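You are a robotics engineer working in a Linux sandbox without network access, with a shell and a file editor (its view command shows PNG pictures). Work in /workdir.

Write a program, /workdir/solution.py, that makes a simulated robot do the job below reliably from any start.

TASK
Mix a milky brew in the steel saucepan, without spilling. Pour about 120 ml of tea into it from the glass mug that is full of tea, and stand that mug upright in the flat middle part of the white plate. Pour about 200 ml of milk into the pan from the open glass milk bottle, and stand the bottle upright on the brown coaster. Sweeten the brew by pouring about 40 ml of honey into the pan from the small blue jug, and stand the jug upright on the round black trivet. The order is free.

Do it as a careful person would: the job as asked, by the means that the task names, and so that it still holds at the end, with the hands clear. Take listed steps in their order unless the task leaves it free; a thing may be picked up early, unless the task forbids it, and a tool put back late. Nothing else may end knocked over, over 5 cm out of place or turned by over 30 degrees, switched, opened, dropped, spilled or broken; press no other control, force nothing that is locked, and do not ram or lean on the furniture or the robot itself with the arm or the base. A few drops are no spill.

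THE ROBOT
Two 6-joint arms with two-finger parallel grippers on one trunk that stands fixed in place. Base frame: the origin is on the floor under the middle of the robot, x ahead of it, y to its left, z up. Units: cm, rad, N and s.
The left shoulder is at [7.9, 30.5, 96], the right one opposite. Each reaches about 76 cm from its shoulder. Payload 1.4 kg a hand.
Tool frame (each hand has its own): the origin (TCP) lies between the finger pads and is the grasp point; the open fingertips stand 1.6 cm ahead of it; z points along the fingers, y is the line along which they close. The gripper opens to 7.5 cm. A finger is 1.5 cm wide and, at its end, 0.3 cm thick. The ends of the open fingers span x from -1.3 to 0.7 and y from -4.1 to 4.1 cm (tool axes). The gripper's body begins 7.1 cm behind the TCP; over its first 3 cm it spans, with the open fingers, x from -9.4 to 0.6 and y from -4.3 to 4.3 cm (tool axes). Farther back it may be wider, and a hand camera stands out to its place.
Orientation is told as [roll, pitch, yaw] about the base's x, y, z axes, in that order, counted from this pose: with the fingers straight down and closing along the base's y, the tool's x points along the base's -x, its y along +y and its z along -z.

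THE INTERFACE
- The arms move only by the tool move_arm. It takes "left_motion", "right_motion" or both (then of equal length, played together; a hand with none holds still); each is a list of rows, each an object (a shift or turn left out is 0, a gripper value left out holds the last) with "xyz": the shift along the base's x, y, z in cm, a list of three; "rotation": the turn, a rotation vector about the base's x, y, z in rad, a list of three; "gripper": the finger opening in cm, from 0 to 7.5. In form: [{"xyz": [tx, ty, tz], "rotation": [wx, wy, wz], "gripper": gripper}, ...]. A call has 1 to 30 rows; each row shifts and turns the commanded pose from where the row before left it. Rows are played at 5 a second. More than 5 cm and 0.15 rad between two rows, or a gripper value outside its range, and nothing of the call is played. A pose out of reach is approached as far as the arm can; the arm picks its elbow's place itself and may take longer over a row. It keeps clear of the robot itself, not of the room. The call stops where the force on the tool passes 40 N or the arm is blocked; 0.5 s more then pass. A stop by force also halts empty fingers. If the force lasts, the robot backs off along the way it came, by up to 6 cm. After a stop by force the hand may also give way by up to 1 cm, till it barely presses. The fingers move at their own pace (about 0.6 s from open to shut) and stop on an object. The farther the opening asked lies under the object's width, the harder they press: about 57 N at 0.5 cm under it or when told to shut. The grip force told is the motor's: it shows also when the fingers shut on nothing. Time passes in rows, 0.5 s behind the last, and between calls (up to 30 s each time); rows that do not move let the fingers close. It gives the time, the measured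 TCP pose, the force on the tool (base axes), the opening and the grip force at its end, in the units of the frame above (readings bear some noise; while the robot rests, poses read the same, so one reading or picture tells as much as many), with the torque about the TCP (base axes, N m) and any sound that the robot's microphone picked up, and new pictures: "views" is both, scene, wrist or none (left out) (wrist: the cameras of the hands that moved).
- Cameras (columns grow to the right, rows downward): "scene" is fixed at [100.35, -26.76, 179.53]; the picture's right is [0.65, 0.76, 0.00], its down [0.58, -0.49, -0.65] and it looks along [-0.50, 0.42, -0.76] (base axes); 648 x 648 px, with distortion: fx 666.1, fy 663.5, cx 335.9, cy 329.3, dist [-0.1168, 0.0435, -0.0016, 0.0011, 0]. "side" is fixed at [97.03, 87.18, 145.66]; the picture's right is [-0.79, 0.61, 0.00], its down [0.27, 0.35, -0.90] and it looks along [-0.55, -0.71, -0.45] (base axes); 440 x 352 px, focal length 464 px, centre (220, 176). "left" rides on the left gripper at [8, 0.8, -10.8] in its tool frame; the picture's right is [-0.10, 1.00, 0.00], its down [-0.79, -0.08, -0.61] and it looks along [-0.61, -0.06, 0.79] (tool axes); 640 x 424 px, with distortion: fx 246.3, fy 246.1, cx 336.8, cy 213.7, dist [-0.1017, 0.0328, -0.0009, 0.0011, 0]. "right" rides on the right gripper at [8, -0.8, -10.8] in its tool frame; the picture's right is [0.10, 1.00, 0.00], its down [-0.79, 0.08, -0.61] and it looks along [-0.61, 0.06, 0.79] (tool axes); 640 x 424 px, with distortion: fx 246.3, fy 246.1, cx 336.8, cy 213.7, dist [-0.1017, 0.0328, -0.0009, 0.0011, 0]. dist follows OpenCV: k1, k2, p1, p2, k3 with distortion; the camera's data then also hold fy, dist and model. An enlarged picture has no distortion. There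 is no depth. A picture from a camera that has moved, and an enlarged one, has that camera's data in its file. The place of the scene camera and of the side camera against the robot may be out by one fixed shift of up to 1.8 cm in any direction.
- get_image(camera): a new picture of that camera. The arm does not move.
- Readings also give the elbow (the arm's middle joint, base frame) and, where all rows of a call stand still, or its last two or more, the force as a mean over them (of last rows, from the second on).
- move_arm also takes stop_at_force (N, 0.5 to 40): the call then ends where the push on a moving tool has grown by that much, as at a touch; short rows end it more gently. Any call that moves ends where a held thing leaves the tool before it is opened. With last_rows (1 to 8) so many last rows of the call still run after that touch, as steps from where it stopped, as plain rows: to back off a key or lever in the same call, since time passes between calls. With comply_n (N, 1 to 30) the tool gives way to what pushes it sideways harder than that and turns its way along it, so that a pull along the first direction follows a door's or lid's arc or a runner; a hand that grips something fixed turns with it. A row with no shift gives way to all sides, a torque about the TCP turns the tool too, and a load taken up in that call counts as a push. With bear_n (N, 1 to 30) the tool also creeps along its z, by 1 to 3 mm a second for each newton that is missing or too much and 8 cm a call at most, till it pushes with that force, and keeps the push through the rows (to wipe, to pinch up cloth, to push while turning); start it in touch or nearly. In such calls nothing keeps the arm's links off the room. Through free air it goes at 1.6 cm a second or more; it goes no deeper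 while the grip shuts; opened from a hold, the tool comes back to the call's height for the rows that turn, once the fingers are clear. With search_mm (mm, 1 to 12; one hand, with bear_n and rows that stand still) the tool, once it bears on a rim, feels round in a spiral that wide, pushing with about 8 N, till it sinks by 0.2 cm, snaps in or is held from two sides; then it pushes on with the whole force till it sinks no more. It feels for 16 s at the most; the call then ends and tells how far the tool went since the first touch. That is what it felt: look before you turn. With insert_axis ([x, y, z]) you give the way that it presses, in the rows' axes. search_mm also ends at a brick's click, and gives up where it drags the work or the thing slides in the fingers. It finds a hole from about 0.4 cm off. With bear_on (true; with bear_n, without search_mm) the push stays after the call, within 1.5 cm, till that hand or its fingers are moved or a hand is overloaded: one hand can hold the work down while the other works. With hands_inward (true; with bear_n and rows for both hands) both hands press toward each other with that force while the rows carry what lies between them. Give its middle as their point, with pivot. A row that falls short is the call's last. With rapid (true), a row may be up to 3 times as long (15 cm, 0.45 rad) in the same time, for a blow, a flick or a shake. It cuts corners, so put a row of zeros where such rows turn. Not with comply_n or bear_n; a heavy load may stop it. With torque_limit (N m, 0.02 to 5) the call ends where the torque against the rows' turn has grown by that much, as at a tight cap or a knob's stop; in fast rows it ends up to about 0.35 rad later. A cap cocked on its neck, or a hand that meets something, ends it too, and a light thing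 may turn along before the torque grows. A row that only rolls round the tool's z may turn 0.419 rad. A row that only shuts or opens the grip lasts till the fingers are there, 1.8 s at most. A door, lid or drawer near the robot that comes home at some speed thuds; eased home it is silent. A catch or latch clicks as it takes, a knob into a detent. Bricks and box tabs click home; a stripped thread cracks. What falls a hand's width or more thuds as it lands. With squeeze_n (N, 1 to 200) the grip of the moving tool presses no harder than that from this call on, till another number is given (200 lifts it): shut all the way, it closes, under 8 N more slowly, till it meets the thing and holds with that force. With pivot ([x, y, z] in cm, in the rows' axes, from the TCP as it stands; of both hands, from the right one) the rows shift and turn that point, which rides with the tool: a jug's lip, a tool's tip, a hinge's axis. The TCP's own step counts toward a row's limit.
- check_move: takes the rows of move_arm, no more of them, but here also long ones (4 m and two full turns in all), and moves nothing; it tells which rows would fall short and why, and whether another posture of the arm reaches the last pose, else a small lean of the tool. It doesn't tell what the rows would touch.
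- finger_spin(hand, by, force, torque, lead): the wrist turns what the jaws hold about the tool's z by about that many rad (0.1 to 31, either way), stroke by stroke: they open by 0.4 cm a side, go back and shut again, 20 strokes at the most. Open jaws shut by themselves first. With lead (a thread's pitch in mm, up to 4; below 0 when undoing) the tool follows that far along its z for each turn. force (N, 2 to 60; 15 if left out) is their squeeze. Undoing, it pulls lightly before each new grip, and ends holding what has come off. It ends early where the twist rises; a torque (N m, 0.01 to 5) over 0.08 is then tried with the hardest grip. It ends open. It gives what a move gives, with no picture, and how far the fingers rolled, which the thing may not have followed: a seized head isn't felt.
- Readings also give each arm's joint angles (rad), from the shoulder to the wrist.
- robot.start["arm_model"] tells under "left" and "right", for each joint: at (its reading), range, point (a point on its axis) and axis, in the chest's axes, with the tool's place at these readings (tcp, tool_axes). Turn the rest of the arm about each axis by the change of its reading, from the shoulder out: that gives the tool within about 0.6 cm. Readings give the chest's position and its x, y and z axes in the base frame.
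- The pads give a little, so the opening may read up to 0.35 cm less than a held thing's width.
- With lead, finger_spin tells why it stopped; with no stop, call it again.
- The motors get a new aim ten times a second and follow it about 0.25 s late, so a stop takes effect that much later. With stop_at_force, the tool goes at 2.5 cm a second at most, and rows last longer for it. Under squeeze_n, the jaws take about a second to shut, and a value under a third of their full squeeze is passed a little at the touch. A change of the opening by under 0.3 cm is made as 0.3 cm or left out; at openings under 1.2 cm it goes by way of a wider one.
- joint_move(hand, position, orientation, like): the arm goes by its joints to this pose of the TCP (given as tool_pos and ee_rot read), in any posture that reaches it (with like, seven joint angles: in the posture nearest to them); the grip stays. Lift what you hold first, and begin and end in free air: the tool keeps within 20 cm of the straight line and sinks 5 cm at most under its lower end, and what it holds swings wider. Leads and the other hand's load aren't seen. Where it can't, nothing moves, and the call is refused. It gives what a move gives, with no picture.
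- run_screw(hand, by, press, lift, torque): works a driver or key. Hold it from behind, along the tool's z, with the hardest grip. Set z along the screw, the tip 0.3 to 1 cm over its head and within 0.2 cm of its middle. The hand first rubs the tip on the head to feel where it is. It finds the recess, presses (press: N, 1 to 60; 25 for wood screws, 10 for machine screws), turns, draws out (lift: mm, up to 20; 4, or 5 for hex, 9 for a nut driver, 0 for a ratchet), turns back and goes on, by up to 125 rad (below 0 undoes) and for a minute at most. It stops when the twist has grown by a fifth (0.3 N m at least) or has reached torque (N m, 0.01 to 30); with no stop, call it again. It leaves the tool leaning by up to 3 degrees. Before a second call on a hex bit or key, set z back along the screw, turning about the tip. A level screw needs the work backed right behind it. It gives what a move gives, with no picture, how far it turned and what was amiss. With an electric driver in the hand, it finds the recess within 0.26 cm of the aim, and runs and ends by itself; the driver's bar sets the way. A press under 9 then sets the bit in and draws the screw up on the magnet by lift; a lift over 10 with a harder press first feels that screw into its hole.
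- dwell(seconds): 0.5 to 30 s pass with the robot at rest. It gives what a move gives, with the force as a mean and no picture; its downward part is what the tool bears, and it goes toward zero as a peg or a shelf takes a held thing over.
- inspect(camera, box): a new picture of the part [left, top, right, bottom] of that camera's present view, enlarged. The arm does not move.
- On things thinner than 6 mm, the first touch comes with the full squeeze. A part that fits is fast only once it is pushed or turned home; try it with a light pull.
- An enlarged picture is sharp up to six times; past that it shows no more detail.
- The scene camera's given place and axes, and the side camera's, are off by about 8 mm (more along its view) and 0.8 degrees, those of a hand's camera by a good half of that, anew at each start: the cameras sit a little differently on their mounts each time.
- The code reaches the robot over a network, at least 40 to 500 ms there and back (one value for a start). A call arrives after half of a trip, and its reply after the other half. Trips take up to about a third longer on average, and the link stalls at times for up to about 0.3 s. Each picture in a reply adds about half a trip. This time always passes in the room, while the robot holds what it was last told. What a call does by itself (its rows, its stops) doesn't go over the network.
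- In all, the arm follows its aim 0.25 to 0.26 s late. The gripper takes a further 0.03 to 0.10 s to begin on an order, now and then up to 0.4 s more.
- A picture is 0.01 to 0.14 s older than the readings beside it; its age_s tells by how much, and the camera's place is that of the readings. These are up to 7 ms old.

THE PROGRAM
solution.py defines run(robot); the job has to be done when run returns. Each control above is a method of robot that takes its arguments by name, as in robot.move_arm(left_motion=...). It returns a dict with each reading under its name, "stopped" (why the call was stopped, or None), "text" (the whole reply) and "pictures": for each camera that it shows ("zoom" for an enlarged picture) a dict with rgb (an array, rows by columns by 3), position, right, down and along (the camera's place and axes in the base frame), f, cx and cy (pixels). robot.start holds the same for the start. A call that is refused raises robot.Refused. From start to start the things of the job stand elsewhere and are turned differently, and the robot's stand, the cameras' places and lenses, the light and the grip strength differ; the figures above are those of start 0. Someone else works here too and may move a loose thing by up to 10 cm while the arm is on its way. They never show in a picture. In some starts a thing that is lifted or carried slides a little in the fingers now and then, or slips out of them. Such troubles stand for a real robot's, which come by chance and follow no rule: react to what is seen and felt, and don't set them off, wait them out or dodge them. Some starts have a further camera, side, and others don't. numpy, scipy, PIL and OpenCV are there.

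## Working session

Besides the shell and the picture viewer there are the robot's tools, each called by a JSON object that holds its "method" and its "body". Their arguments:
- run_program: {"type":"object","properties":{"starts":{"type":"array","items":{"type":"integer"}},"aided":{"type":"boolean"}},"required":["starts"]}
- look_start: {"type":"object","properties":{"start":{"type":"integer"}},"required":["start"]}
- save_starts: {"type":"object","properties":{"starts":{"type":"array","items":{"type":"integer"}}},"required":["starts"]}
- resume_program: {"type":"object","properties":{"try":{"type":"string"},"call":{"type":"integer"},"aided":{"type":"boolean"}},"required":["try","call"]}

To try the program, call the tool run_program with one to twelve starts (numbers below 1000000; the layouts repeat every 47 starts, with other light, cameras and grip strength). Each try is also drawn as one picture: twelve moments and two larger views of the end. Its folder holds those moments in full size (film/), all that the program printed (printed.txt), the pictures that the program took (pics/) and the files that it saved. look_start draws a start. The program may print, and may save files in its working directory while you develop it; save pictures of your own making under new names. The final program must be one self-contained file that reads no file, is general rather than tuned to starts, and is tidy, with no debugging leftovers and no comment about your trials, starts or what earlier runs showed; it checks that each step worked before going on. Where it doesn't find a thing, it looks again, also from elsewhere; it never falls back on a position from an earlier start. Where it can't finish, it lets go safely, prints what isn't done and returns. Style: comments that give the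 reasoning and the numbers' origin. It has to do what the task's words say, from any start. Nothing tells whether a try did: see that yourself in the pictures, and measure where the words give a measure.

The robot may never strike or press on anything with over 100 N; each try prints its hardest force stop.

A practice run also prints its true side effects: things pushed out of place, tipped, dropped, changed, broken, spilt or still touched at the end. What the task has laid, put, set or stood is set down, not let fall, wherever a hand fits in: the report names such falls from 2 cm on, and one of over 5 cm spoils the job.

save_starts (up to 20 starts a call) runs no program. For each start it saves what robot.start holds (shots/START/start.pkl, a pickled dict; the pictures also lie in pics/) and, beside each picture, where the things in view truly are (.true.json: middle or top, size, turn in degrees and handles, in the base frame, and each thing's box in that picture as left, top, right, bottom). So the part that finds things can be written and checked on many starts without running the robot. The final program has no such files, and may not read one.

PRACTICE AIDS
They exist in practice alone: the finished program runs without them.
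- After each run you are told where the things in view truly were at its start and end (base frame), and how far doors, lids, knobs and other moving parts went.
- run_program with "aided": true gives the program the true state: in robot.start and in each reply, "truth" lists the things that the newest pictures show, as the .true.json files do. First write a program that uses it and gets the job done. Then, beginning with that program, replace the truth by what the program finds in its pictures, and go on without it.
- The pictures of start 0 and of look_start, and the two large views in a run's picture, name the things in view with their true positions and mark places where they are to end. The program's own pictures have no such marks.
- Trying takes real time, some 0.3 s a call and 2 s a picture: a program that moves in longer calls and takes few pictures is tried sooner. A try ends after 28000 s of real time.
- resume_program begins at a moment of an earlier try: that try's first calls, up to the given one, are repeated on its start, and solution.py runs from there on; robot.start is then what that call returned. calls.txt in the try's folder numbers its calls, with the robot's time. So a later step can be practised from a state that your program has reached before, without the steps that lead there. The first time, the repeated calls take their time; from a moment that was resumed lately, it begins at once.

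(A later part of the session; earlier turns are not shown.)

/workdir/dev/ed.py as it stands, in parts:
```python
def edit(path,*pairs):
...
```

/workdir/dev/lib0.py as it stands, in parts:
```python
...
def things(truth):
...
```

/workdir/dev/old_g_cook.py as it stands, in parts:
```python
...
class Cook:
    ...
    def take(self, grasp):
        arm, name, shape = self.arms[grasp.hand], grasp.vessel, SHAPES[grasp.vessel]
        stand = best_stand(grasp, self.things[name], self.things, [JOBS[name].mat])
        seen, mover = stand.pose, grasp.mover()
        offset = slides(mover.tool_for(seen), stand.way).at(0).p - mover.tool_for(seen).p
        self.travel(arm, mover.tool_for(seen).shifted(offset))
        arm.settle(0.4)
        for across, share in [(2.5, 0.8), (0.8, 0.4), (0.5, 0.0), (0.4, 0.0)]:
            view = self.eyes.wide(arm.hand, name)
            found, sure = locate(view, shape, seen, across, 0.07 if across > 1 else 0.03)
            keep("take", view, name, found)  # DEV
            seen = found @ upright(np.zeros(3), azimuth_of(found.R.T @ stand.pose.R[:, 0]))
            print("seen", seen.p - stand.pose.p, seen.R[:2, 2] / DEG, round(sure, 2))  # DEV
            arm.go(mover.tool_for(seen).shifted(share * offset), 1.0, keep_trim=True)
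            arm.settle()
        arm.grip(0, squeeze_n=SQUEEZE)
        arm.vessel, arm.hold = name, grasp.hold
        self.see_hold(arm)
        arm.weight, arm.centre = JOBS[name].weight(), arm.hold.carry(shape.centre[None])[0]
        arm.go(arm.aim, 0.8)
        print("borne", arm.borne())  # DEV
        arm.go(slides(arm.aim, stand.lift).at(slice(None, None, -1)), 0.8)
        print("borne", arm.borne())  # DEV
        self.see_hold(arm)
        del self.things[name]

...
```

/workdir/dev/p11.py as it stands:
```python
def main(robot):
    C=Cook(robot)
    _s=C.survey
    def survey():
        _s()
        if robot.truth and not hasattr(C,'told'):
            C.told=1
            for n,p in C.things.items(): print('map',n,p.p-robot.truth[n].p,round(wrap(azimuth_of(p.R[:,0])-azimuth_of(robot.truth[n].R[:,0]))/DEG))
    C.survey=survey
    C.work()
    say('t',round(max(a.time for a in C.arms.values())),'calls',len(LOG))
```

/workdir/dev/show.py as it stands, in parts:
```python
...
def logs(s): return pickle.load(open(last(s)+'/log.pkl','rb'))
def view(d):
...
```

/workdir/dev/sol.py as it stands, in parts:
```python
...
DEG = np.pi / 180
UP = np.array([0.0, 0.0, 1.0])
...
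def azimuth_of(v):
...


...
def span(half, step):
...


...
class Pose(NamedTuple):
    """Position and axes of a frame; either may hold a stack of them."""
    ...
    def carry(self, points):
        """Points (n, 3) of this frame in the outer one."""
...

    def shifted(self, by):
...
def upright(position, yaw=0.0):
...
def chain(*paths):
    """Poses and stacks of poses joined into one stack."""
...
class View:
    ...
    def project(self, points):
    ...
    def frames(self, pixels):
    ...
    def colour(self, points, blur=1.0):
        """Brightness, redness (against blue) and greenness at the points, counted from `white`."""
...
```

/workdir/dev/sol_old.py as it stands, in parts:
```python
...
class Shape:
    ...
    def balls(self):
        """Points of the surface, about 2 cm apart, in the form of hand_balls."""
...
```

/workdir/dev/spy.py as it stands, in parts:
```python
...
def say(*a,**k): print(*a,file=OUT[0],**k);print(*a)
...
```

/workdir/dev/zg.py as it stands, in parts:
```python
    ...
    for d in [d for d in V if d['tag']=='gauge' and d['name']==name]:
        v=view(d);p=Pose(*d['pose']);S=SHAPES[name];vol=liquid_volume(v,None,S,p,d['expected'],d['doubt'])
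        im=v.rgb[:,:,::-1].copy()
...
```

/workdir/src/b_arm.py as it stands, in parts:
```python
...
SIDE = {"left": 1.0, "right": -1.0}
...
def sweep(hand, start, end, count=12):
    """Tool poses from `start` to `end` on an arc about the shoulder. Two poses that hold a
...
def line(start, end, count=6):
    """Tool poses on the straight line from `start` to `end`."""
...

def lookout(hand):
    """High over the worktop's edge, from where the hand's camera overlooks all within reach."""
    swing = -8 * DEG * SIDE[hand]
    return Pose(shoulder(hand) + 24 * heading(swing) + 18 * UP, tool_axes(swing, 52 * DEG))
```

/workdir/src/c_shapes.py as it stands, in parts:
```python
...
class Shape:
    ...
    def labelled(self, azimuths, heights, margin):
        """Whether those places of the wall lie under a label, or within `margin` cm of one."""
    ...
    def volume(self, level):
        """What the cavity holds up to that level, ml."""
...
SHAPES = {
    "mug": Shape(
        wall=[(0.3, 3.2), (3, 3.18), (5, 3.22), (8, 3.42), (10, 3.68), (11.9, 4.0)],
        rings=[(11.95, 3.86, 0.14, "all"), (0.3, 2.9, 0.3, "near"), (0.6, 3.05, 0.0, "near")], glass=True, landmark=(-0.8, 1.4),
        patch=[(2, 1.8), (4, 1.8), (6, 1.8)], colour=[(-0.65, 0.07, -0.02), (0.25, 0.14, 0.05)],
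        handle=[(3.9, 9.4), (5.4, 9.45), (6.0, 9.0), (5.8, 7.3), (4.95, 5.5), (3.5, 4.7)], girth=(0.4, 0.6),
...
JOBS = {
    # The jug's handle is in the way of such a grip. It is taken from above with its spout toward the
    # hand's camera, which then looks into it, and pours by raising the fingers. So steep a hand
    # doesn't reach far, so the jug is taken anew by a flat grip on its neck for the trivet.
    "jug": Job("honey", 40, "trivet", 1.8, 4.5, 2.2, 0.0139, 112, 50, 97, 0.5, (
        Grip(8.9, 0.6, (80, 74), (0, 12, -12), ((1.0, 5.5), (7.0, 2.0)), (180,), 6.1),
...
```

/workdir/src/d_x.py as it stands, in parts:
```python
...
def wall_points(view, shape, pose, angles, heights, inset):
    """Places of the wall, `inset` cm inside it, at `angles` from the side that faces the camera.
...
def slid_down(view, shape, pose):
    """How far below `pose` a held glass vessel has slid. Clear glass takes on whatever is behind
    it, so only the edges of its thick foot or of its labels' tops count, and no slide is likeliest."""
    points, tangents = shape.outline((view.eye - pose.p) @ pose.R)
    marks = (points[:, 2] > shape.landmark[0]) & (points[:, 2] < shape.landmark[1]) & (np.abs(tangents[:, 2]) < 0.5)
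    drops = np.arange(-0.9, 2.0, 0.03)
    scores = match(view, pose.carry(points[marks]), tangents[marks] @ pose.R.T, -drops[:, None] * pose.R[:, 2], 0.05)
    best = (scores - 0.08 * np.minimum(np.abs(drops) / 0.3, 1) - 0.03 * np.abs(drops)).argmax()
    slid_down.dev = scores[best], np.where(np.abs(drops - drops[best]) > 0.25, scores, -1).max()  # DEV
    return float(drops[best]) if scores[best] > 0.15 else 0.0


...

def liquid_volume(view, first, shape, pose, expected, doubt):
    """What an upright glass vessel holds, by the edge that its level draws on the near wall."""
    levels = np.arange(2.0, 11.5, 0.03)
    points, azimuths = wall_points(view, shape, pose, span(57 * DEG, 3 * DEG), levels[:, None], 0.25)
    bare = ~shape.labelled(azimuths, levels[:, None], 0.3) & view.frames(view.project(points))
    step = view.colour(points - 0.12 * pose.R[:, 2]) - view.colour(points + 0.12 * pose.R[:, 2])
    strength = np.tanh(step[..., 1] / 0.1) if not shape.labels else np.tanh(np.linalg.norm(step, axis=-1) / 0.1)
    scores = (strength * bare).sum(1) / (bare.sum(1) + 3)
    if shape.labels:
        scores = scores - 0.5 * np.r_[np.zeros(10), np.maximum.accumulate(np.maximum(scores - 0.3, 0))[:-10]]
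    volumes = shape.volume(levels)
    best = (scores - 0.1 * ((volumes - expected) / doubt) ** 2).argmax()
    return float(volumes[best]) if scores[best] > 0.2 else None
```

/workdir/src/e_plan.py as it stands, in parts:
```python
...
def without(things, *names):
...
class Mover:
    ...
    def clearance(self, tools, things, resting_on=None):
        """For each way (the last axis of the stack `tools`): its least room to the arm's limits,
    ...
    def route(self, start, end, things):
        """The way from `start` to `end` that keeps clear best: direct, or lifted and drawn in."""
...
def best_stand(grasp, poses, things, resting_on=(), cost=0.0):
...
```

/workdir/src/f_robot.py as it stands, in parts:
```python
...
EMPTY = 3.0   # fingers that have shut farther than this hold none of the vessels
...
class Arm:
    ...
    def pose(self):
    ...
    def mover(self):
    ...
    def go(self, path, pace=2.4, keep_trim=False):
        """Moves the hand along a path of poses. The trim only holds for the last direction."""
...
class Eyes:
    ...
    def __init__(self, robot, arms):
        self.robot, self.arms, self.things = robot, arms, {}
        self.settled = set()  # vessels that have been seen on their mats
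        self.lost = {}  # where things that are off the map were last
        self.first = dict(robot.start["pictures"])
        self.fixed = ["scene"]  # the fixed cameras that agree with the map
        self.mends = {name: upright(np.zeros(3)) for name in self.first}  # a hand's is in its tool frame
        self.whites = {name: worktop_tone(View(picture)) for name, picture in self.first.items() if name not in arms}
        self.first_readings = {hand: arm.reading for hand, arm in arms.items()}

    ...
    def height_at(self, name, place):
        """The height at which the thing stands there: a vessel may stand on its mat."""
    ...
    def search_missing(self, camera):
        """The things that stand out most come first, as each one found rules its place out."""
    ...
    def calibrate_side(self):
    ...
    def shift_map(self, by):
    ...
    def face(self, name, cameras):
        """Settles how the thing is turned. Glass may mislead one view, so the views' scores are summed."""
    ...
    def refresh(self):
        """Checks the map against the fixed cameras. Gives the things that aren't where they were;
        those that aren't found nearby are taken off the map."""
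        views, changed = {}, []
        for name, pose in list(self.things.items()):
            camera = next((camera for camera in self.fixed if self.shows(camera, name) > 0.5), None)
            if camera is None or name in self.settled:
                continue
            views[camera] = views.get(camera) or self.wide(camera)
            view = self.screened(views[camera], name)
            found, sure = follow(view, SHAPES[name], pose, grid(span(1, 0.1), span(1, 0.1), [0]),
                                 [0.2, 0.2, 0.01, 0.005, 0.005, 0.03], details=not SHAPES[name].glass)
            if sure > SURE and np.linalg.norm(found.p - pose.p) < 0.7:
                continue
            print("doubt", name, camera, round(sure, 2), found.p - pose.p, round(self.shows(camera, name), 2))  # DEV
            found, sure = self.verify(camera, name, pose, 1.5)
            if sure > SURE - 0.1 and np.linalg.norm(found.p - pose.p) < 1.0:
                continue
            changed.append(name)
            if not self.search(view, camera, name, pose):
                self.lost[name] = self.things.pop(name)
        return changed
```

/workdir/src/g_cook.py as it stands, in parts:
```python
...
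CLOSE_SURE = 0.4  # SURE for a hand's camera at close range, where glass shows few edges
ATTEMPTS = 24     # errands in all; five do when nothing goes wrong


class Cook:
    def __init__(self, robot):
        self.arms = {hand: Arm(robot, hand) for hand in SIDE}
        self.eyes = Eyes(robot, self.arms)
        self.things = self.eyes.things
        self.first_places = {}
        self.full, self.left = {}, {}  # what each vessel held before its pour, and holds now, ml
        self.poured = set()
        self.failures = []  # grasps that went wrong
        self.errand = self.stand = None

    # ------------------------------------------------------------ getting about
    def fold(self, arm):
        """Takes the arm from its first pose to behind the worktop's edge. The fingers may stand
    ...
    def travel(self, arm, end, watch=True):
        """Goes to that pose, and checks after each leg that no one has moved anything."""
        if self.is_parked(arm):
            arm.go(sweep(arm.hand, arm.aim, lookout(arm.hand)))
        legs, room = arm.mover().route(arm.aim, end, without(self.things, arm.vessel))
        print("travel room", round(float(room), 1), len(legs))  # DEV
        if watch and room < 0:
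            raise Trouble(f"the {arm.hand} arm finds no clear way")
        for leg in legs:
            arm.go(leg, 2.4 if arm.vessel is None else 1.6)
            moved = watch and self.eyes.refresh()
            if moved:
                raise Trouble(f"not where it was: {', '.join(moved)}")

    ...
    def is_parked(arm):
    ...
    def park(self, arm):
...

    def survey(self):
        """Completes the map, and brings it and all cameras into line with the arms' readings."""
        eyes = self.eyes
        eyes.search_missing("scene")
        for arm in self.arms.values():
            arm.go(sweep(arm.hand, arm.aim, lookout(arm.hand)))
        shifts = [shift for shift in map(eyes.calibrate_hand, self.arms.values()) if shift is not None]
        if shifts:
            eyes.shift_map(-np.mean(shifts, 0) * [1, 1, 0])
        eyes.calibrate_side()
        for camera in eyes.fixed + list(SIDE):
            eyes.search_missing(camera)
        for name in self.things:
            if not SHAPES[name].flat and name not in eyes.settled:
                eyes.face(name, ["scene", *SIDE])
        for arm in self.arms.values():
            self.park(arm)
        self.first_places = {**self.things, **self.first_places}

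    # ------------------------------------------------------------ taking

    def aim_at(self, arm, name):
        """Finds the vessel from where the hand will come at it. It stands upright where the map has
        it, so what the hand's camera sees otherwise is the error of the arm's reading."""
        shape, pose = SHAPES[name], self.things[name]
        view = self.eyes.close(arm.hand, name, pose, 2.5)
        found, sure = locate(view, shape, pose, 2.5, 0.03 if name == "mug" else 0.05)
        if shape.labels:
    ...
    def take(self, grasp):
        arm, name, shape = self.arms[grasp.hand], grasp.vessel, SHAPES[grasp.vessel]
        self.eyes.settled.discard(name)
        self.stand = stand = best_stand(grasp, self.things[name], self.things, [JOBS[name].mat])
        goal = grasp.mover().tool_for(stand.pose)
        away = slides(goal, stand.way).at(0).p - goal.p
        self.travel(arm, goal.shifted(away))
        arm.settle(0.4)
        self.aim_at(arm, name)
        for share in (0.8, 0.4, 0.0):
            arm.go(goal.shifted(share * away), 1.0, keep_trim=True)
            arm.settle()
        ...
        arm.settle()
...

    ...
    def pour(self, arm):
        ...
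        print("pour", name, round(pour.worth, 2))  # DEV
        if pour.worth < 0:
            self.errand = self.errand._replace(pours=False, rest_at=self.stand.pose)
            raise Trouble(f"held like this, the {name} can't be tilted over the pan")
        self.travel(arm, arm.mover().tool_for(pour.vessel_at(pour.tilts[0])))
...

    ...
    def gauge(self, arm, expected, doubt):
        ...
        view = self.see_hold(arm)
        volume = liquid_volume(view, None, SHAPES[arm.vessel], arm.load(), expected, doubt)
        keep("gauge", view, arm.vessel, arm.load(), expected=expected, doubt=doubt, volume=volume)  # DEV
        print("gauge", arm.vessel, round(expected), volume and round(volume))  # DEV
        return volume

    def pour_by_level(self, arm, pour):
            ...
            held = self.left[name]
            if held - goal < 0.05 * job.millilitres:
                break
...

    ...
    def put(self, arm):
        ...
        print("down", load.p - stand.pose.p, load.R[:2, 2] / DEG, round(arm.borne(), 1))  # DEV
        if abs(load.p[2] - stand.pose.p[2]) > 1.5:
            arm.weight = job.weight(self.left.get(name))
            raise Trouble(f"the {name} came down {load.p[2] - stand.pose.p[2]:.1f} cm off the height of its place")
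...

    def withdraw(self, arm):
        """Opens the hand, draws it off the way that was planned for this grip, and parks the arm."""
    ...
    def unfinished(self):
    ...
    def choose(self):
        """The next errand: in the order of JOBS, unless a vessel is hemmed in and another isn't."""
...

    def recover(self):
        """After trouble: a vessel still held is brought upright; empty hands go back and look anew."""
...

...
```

View /workdir/viz/m.png

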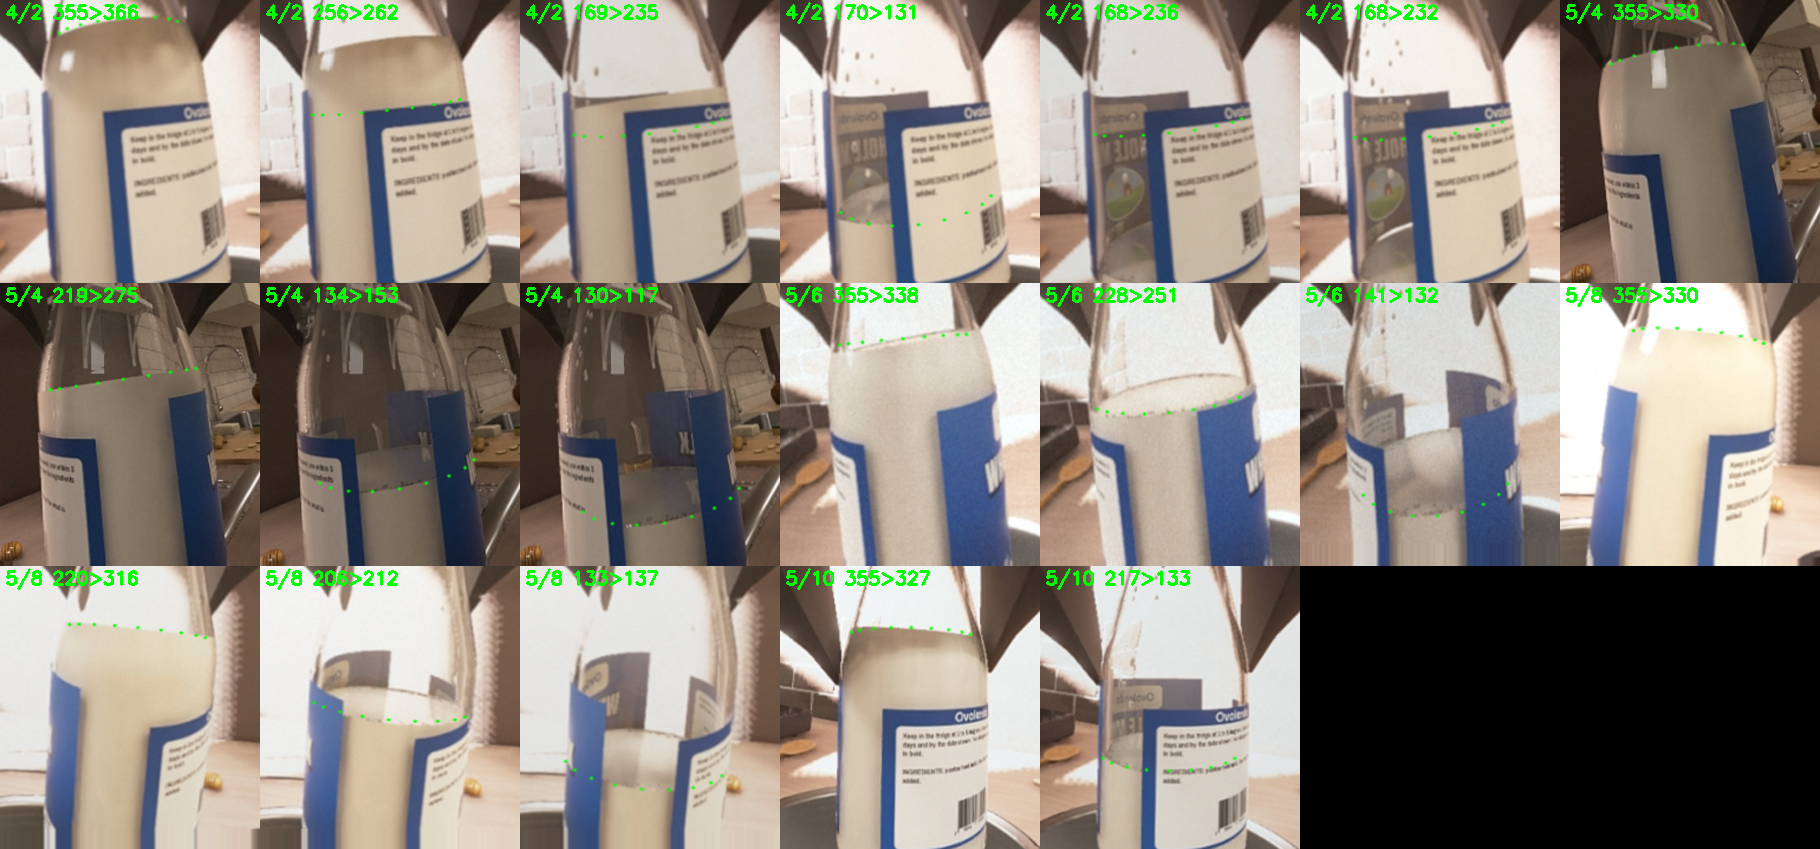

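```bash
cd /workdir/dev; export OMP_NUM_THREADS=1 OPENBLAS_NUM_THREADS=1
python3 - <<'E'
from ed import edit
edit('d_x.py',
('''    drops = np.arange(-0.9, 2.0, 0.03)
''','''    if not marks.any():
        return 0.0
    drops = np.arange(-0.9, 2.0, 0.03)
'''),
('def liquid_volume(',None,'''def liquid_volume(view, shape, pose, expected, doubt):
    """What an upright glass vessel holds, by the edge that its level draws on the near wall."""
    levels = np.arange(2.0, 11.5, 0.03)
    points, azimuths = wall_points(view, shape, pose, span(57 * DEG, 3 * DEG), levels[:, None], 0.25)
    bare = ~shape.labelled(azimuths, levels[:, None], 0.3) & view.frames(view.project(points))
    step = view.colour(points - 0.12 * pose.R[:, 2]) - view.colour(points + 0.12 * pose.R[:, 2])
    if shape.labels:  # milk hides all behind it, so its level is the lowest edge of any kind
        strength = np.tanh(np.linalg.norm(step, axis=-1) / 0.1)
    else:  # tea takes the blue out of whatever is behind it, and leaves the red
        strength = 0.6 * np.tanh(step @ [-1, 1 / 2, 1 / 3] / 0.15) + 0.4 * np.tanh(step[..., 1] / 0.1)
    scores = (strength * bare).sum(1) / (bare.sum(1) + 3)
    if shape.labels:
        scores = scores - 0.5 * np.r_[np.zeros(10), np.maximum.accumulate(np.maximum(scores - 0.3, 0))[:-10]]
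    volumes = shape.volume(levels)
    best = (scores - 0.1 * np.minimum(((volumes - expected) / doubt) ** 2, 3)).argmax()
    liquid_volume.dev = scores[best], np.where(np.abs(levels - levels[best]) > 0.4, scores, -1).max()  # DEV
    return float(volumes[best]) if scores[best] > 0.2 else None
'''))
edit('b_arm.py',
('''def lookout(hand):
    """High over the worktop's edge, from where the hand's camera overlooks all within reach."""
    swing = -8 * DEG * SIDE[hand]
''','''def lookout(hand, swing=-8 * DEG):
    """High over the worktop's edge, from where the hand's camera overlooks all within reach."""
    swing *= SIDE[hand]
'''))
edit('f_robot.py',
("        self.lost = {}  # where things that are off the map were last\n",""),
("                self.lost[name] = self.things.pop(name)","                del self.things[name]"))
edit('g_cook.py',
('''ATTEMPTS = 24     # errands in all; five do when nothing goes wrong
''','''ATTEMPTS = 24     # errands in all; six do when nothing goes wrong
LOOKOUTS = (-8 * DEG, -24 * DEG, 10 * DEG)  # swings of the arm, one after the other if a thing isn't found
'''),
('''        self.errand = self.stand = None
''','''        self.errand = None
        self.origin = self.stand = None  # where its vessel was taken, and where it is taken or put now
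        self.setbacks = 0                # since it was taken
'''),
('''        if watch and room < 0:
''','''        if watch and room < min(arm.mover().clearance(chain(arm.aim), others), 0) - 0.3:
'''),
('''        legs, room = arm.mover().route(arm.aim, end, without(self.things, arm.vessel))
''','''        others = without(self.things, arm.vessel)
        legs, room = arm.mover().route(arm.aim, end, others)
'''),
('    def survey(self):','    # ------------------------------------------------------------ taking','''    def survey(self):
        """Completes the map, and brings it and all cameras into line with the arms' readings."""
        eyes = self.eyes
        for swing in LOOKOUTS:
            eyes.search_missing("scene")
            for arm in self.arms.values():
                arm.go(sweep(arm.hand, arm.aim, lookout(arm.hand, swing)))
            shifts = [shift for shift in map(eyes.calibrate_hand, self.arms.values()) if shift is not None]
            if shifts:
                eyes.shift_map(-np.mean(shifts, 0) * [1, 1, 0])
            eyes.calibrate_side()
            for camera in eyes.fixed + list(SIDE):
                eyes.search_missing(camera)
            for name in self.things:
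                if not SHAPES[name].flat and name not in eyes.settled:
                    eyes.face(name, ["scene", *SIDE])
            for arm in self.arms.values():
                self.park(arm)
            if len(self.things) == len(SHAPES):
                break
        self.first_places = {**self.things, **self.first_places}

'''),
('''        self.stand = stand = best_stand(grasp, self.things[name], self.things, [JOBS[name].mat])
''','''        stand = best_stand(grasp, self.things[name], self.things, [JOBS[name].mat])
        self.stand, self.origin, self.setbacks = stand, stand.pose, 0
'''),
('''        if pour.worth < 0:
            self.errand = self.errand._replace(pours=False, rest_at=self.stand.pose)
''','''        if pour.worth < -1:
'''),
("liquid_volume(view, None, SHAPES","liquid_volume(view, SHAPES"),
('volume and round(volume))  # DEV','volume and round(volume), np.round(liquid_volume.dev, 2))  # DEV'),
("if held - goal < 0.05 * job.millilitres:","if held - goal < 0.08 * job.millilitres:"),
('''        if abs(load.p[2] - stand.pose.p[2]) > 1.5:
''','''        # A vessel that has slid down in the fingers touches early, and one that has slid up late.
        if not -1.5 < load.p[2] - stand.pose.p[2] < 2.0 + 0.5 * self.setbacks:
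'''),
('    def recover(self):',None,'''    def holder(self):
        return next((arm for arm in self.arms.values() if arm.vessel), None)

    def recover(self):
        """After trouble, a vessel that is still held is brought upright, and after the third setback
        it is to go back to where it came from. Empty hands go back, and the map is made anew."""
        arm = self.holder()
        if arm and arm.opening > EMPTY:
            self.setbacks += 1
            if self.setbacks > 2:
                self.errand = self.errand._replace(pours=False, rest_at=self.origin)
            load = arm.load()
            level = Rotation.align_vectors([UP], [load.R[:, 2]])[0].as_matrix()
            # It turns about its top, so that its foot swings down no lower than it was.
            lowest = load.carry(SHAPES[arm.vessel].balls[:, :3])[:, 2].min()
            end = Pose(arm.pose.p, level @ arm.pose.R)
            arm.go(line(arm.aim, end.shifted((max(lowest - (end @ arm.hold).p[2], 0) + 1.5) * UP)), 1.2)
            for camera in self.eyes.fixed:
                self.eyes.search_missing(camera)
            return
        if arm:  # it has slipped out, and is looked for below where it was
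            load, name, arm.vessel = arm.load(), arm.vessel, None
            self.things[name] = upright(np.r_[load.p[:2], self.eyes.height_at(name, load.p)], azimuth_of(load.R[:, 0]))
        if self.errand:
            arm, place = self.arms[self.errand.grasp.hand], self.things.get(self.errand.grasp.vessel)
            if place is not None and np.hypot(*(place.p - arm.pose.p)[:2]) < 6:
                self.failures.append(self.errand.grasp)
                self.withdraw(arm)
        for arm in self.arms.values():
            if len(self.things) < len(SHAPES) and not self.is_parked(arm):
                arm.go(arm.aim.shifted(max(lookout(arm.hand).p[2] - arm.aim.p[2], 0) * UP))  # above whatever is lost
            self.park(arm)
        self.eyes.refresh()
        self.survey()

    def run_errand(self):
        """Carries on with the vessel in hand, or takes the next. Tells whether there was one."""
        arm = self.holder()
        if arm is None:
            if self.eyes.refresh() and len(self.things) < len(SHAPES):
                self.survey()
            self.errand = self.choose()
            if self.errand is None:
                return False
            arm = self.arms[self.errand.grasp.hand]
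            self.take(self.errand.grasp)
        if self.errand.pours and arm.vessel not in self.poured:
            self.pour(arm)
        self.put(arm)
        return True

    def begin(self):
        for arm in self.arms.values():
            self.fold(arm)
        self.survey()

    def work(self):
        prepare = self.begin
        for attempt in range(2 * ATTEMPTS):
            if attempt >= ATTEMPTS and self.holder() is None and prepare is None:
                break  # the further attempts only serve to put down what is held
            try:
                if prepare:
                    prepare()
                prepare = None
                if not self.run_errand():
                    break
            except Trouble as trouble:
                say("Trouble:", trouble)  # DEV
                prepare = self.recover
        for name in self.unfinished():
            say("Not done:", name)  # DEV


def run(robot):
    Cook(robot).work()
'''))
E
sed -i 's/liquid_volume(v,None,S/liquid_volume(v,S/' zg.py; ./build.sh spy.py p11.py
cat > t26.py <<'E'
from show import *
for s in sys.argv[1].split(','):
    L,V=logs(s);o=[]
    for d in [d for d in V if d['tag']=='gauge']:
        vol=liquid_volume(view(d),SHAPES[d['name']],Pose(*d['pose']),d['expected'],d['doubt']);o.append(f"{d['name'][0]}{d['expected']:.0f}>{vol or 0:.0f}({liquid_volume.dev[0]:.2f}/{liquid_volume.dev[1]:.2f})")
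    print(s,*o)
E
python3 t26.py 025_start0,025_start4,025_start6,025_start8,025_start10
```

```text
025_start0 m205>211(0.78/0.47) m143>158(0.77/0.41) m91>80(0.93/0.26)
025_start4 m205>195(0.56/0.45) m129>155(0.72/0.27) m78>72(0.92/0.28) b355>330(0.88/0.27) b219>275(0.78/0.27) b134>153(0.73/0.51) b130>117(0.74/0.55)
025_start6 m205>193(0.45/0.24) m129>150(0.62/0.29) m77>84(0.62/0.26) b355>338(0.57/0.21) b228>251(0.67/0.50) b141>132(0.68/0.37)
025_start8 m205>197(0.89/0.55) m130>137(0.91/0.23) m78>81(0.93/0.30) b355>330(0.75/0.24) b220>316(0.81/0.23) b206>212(0.64/0.60) b133>137(0.61/0.57)
025_start10 m205>190(0.85/0.36) m128>148(0.91/0.45) m76>86(0.93/0.36) m75>72(0.93/0.33) b355>327(0.73/0.66) b217>133(0.71/0.41)
```

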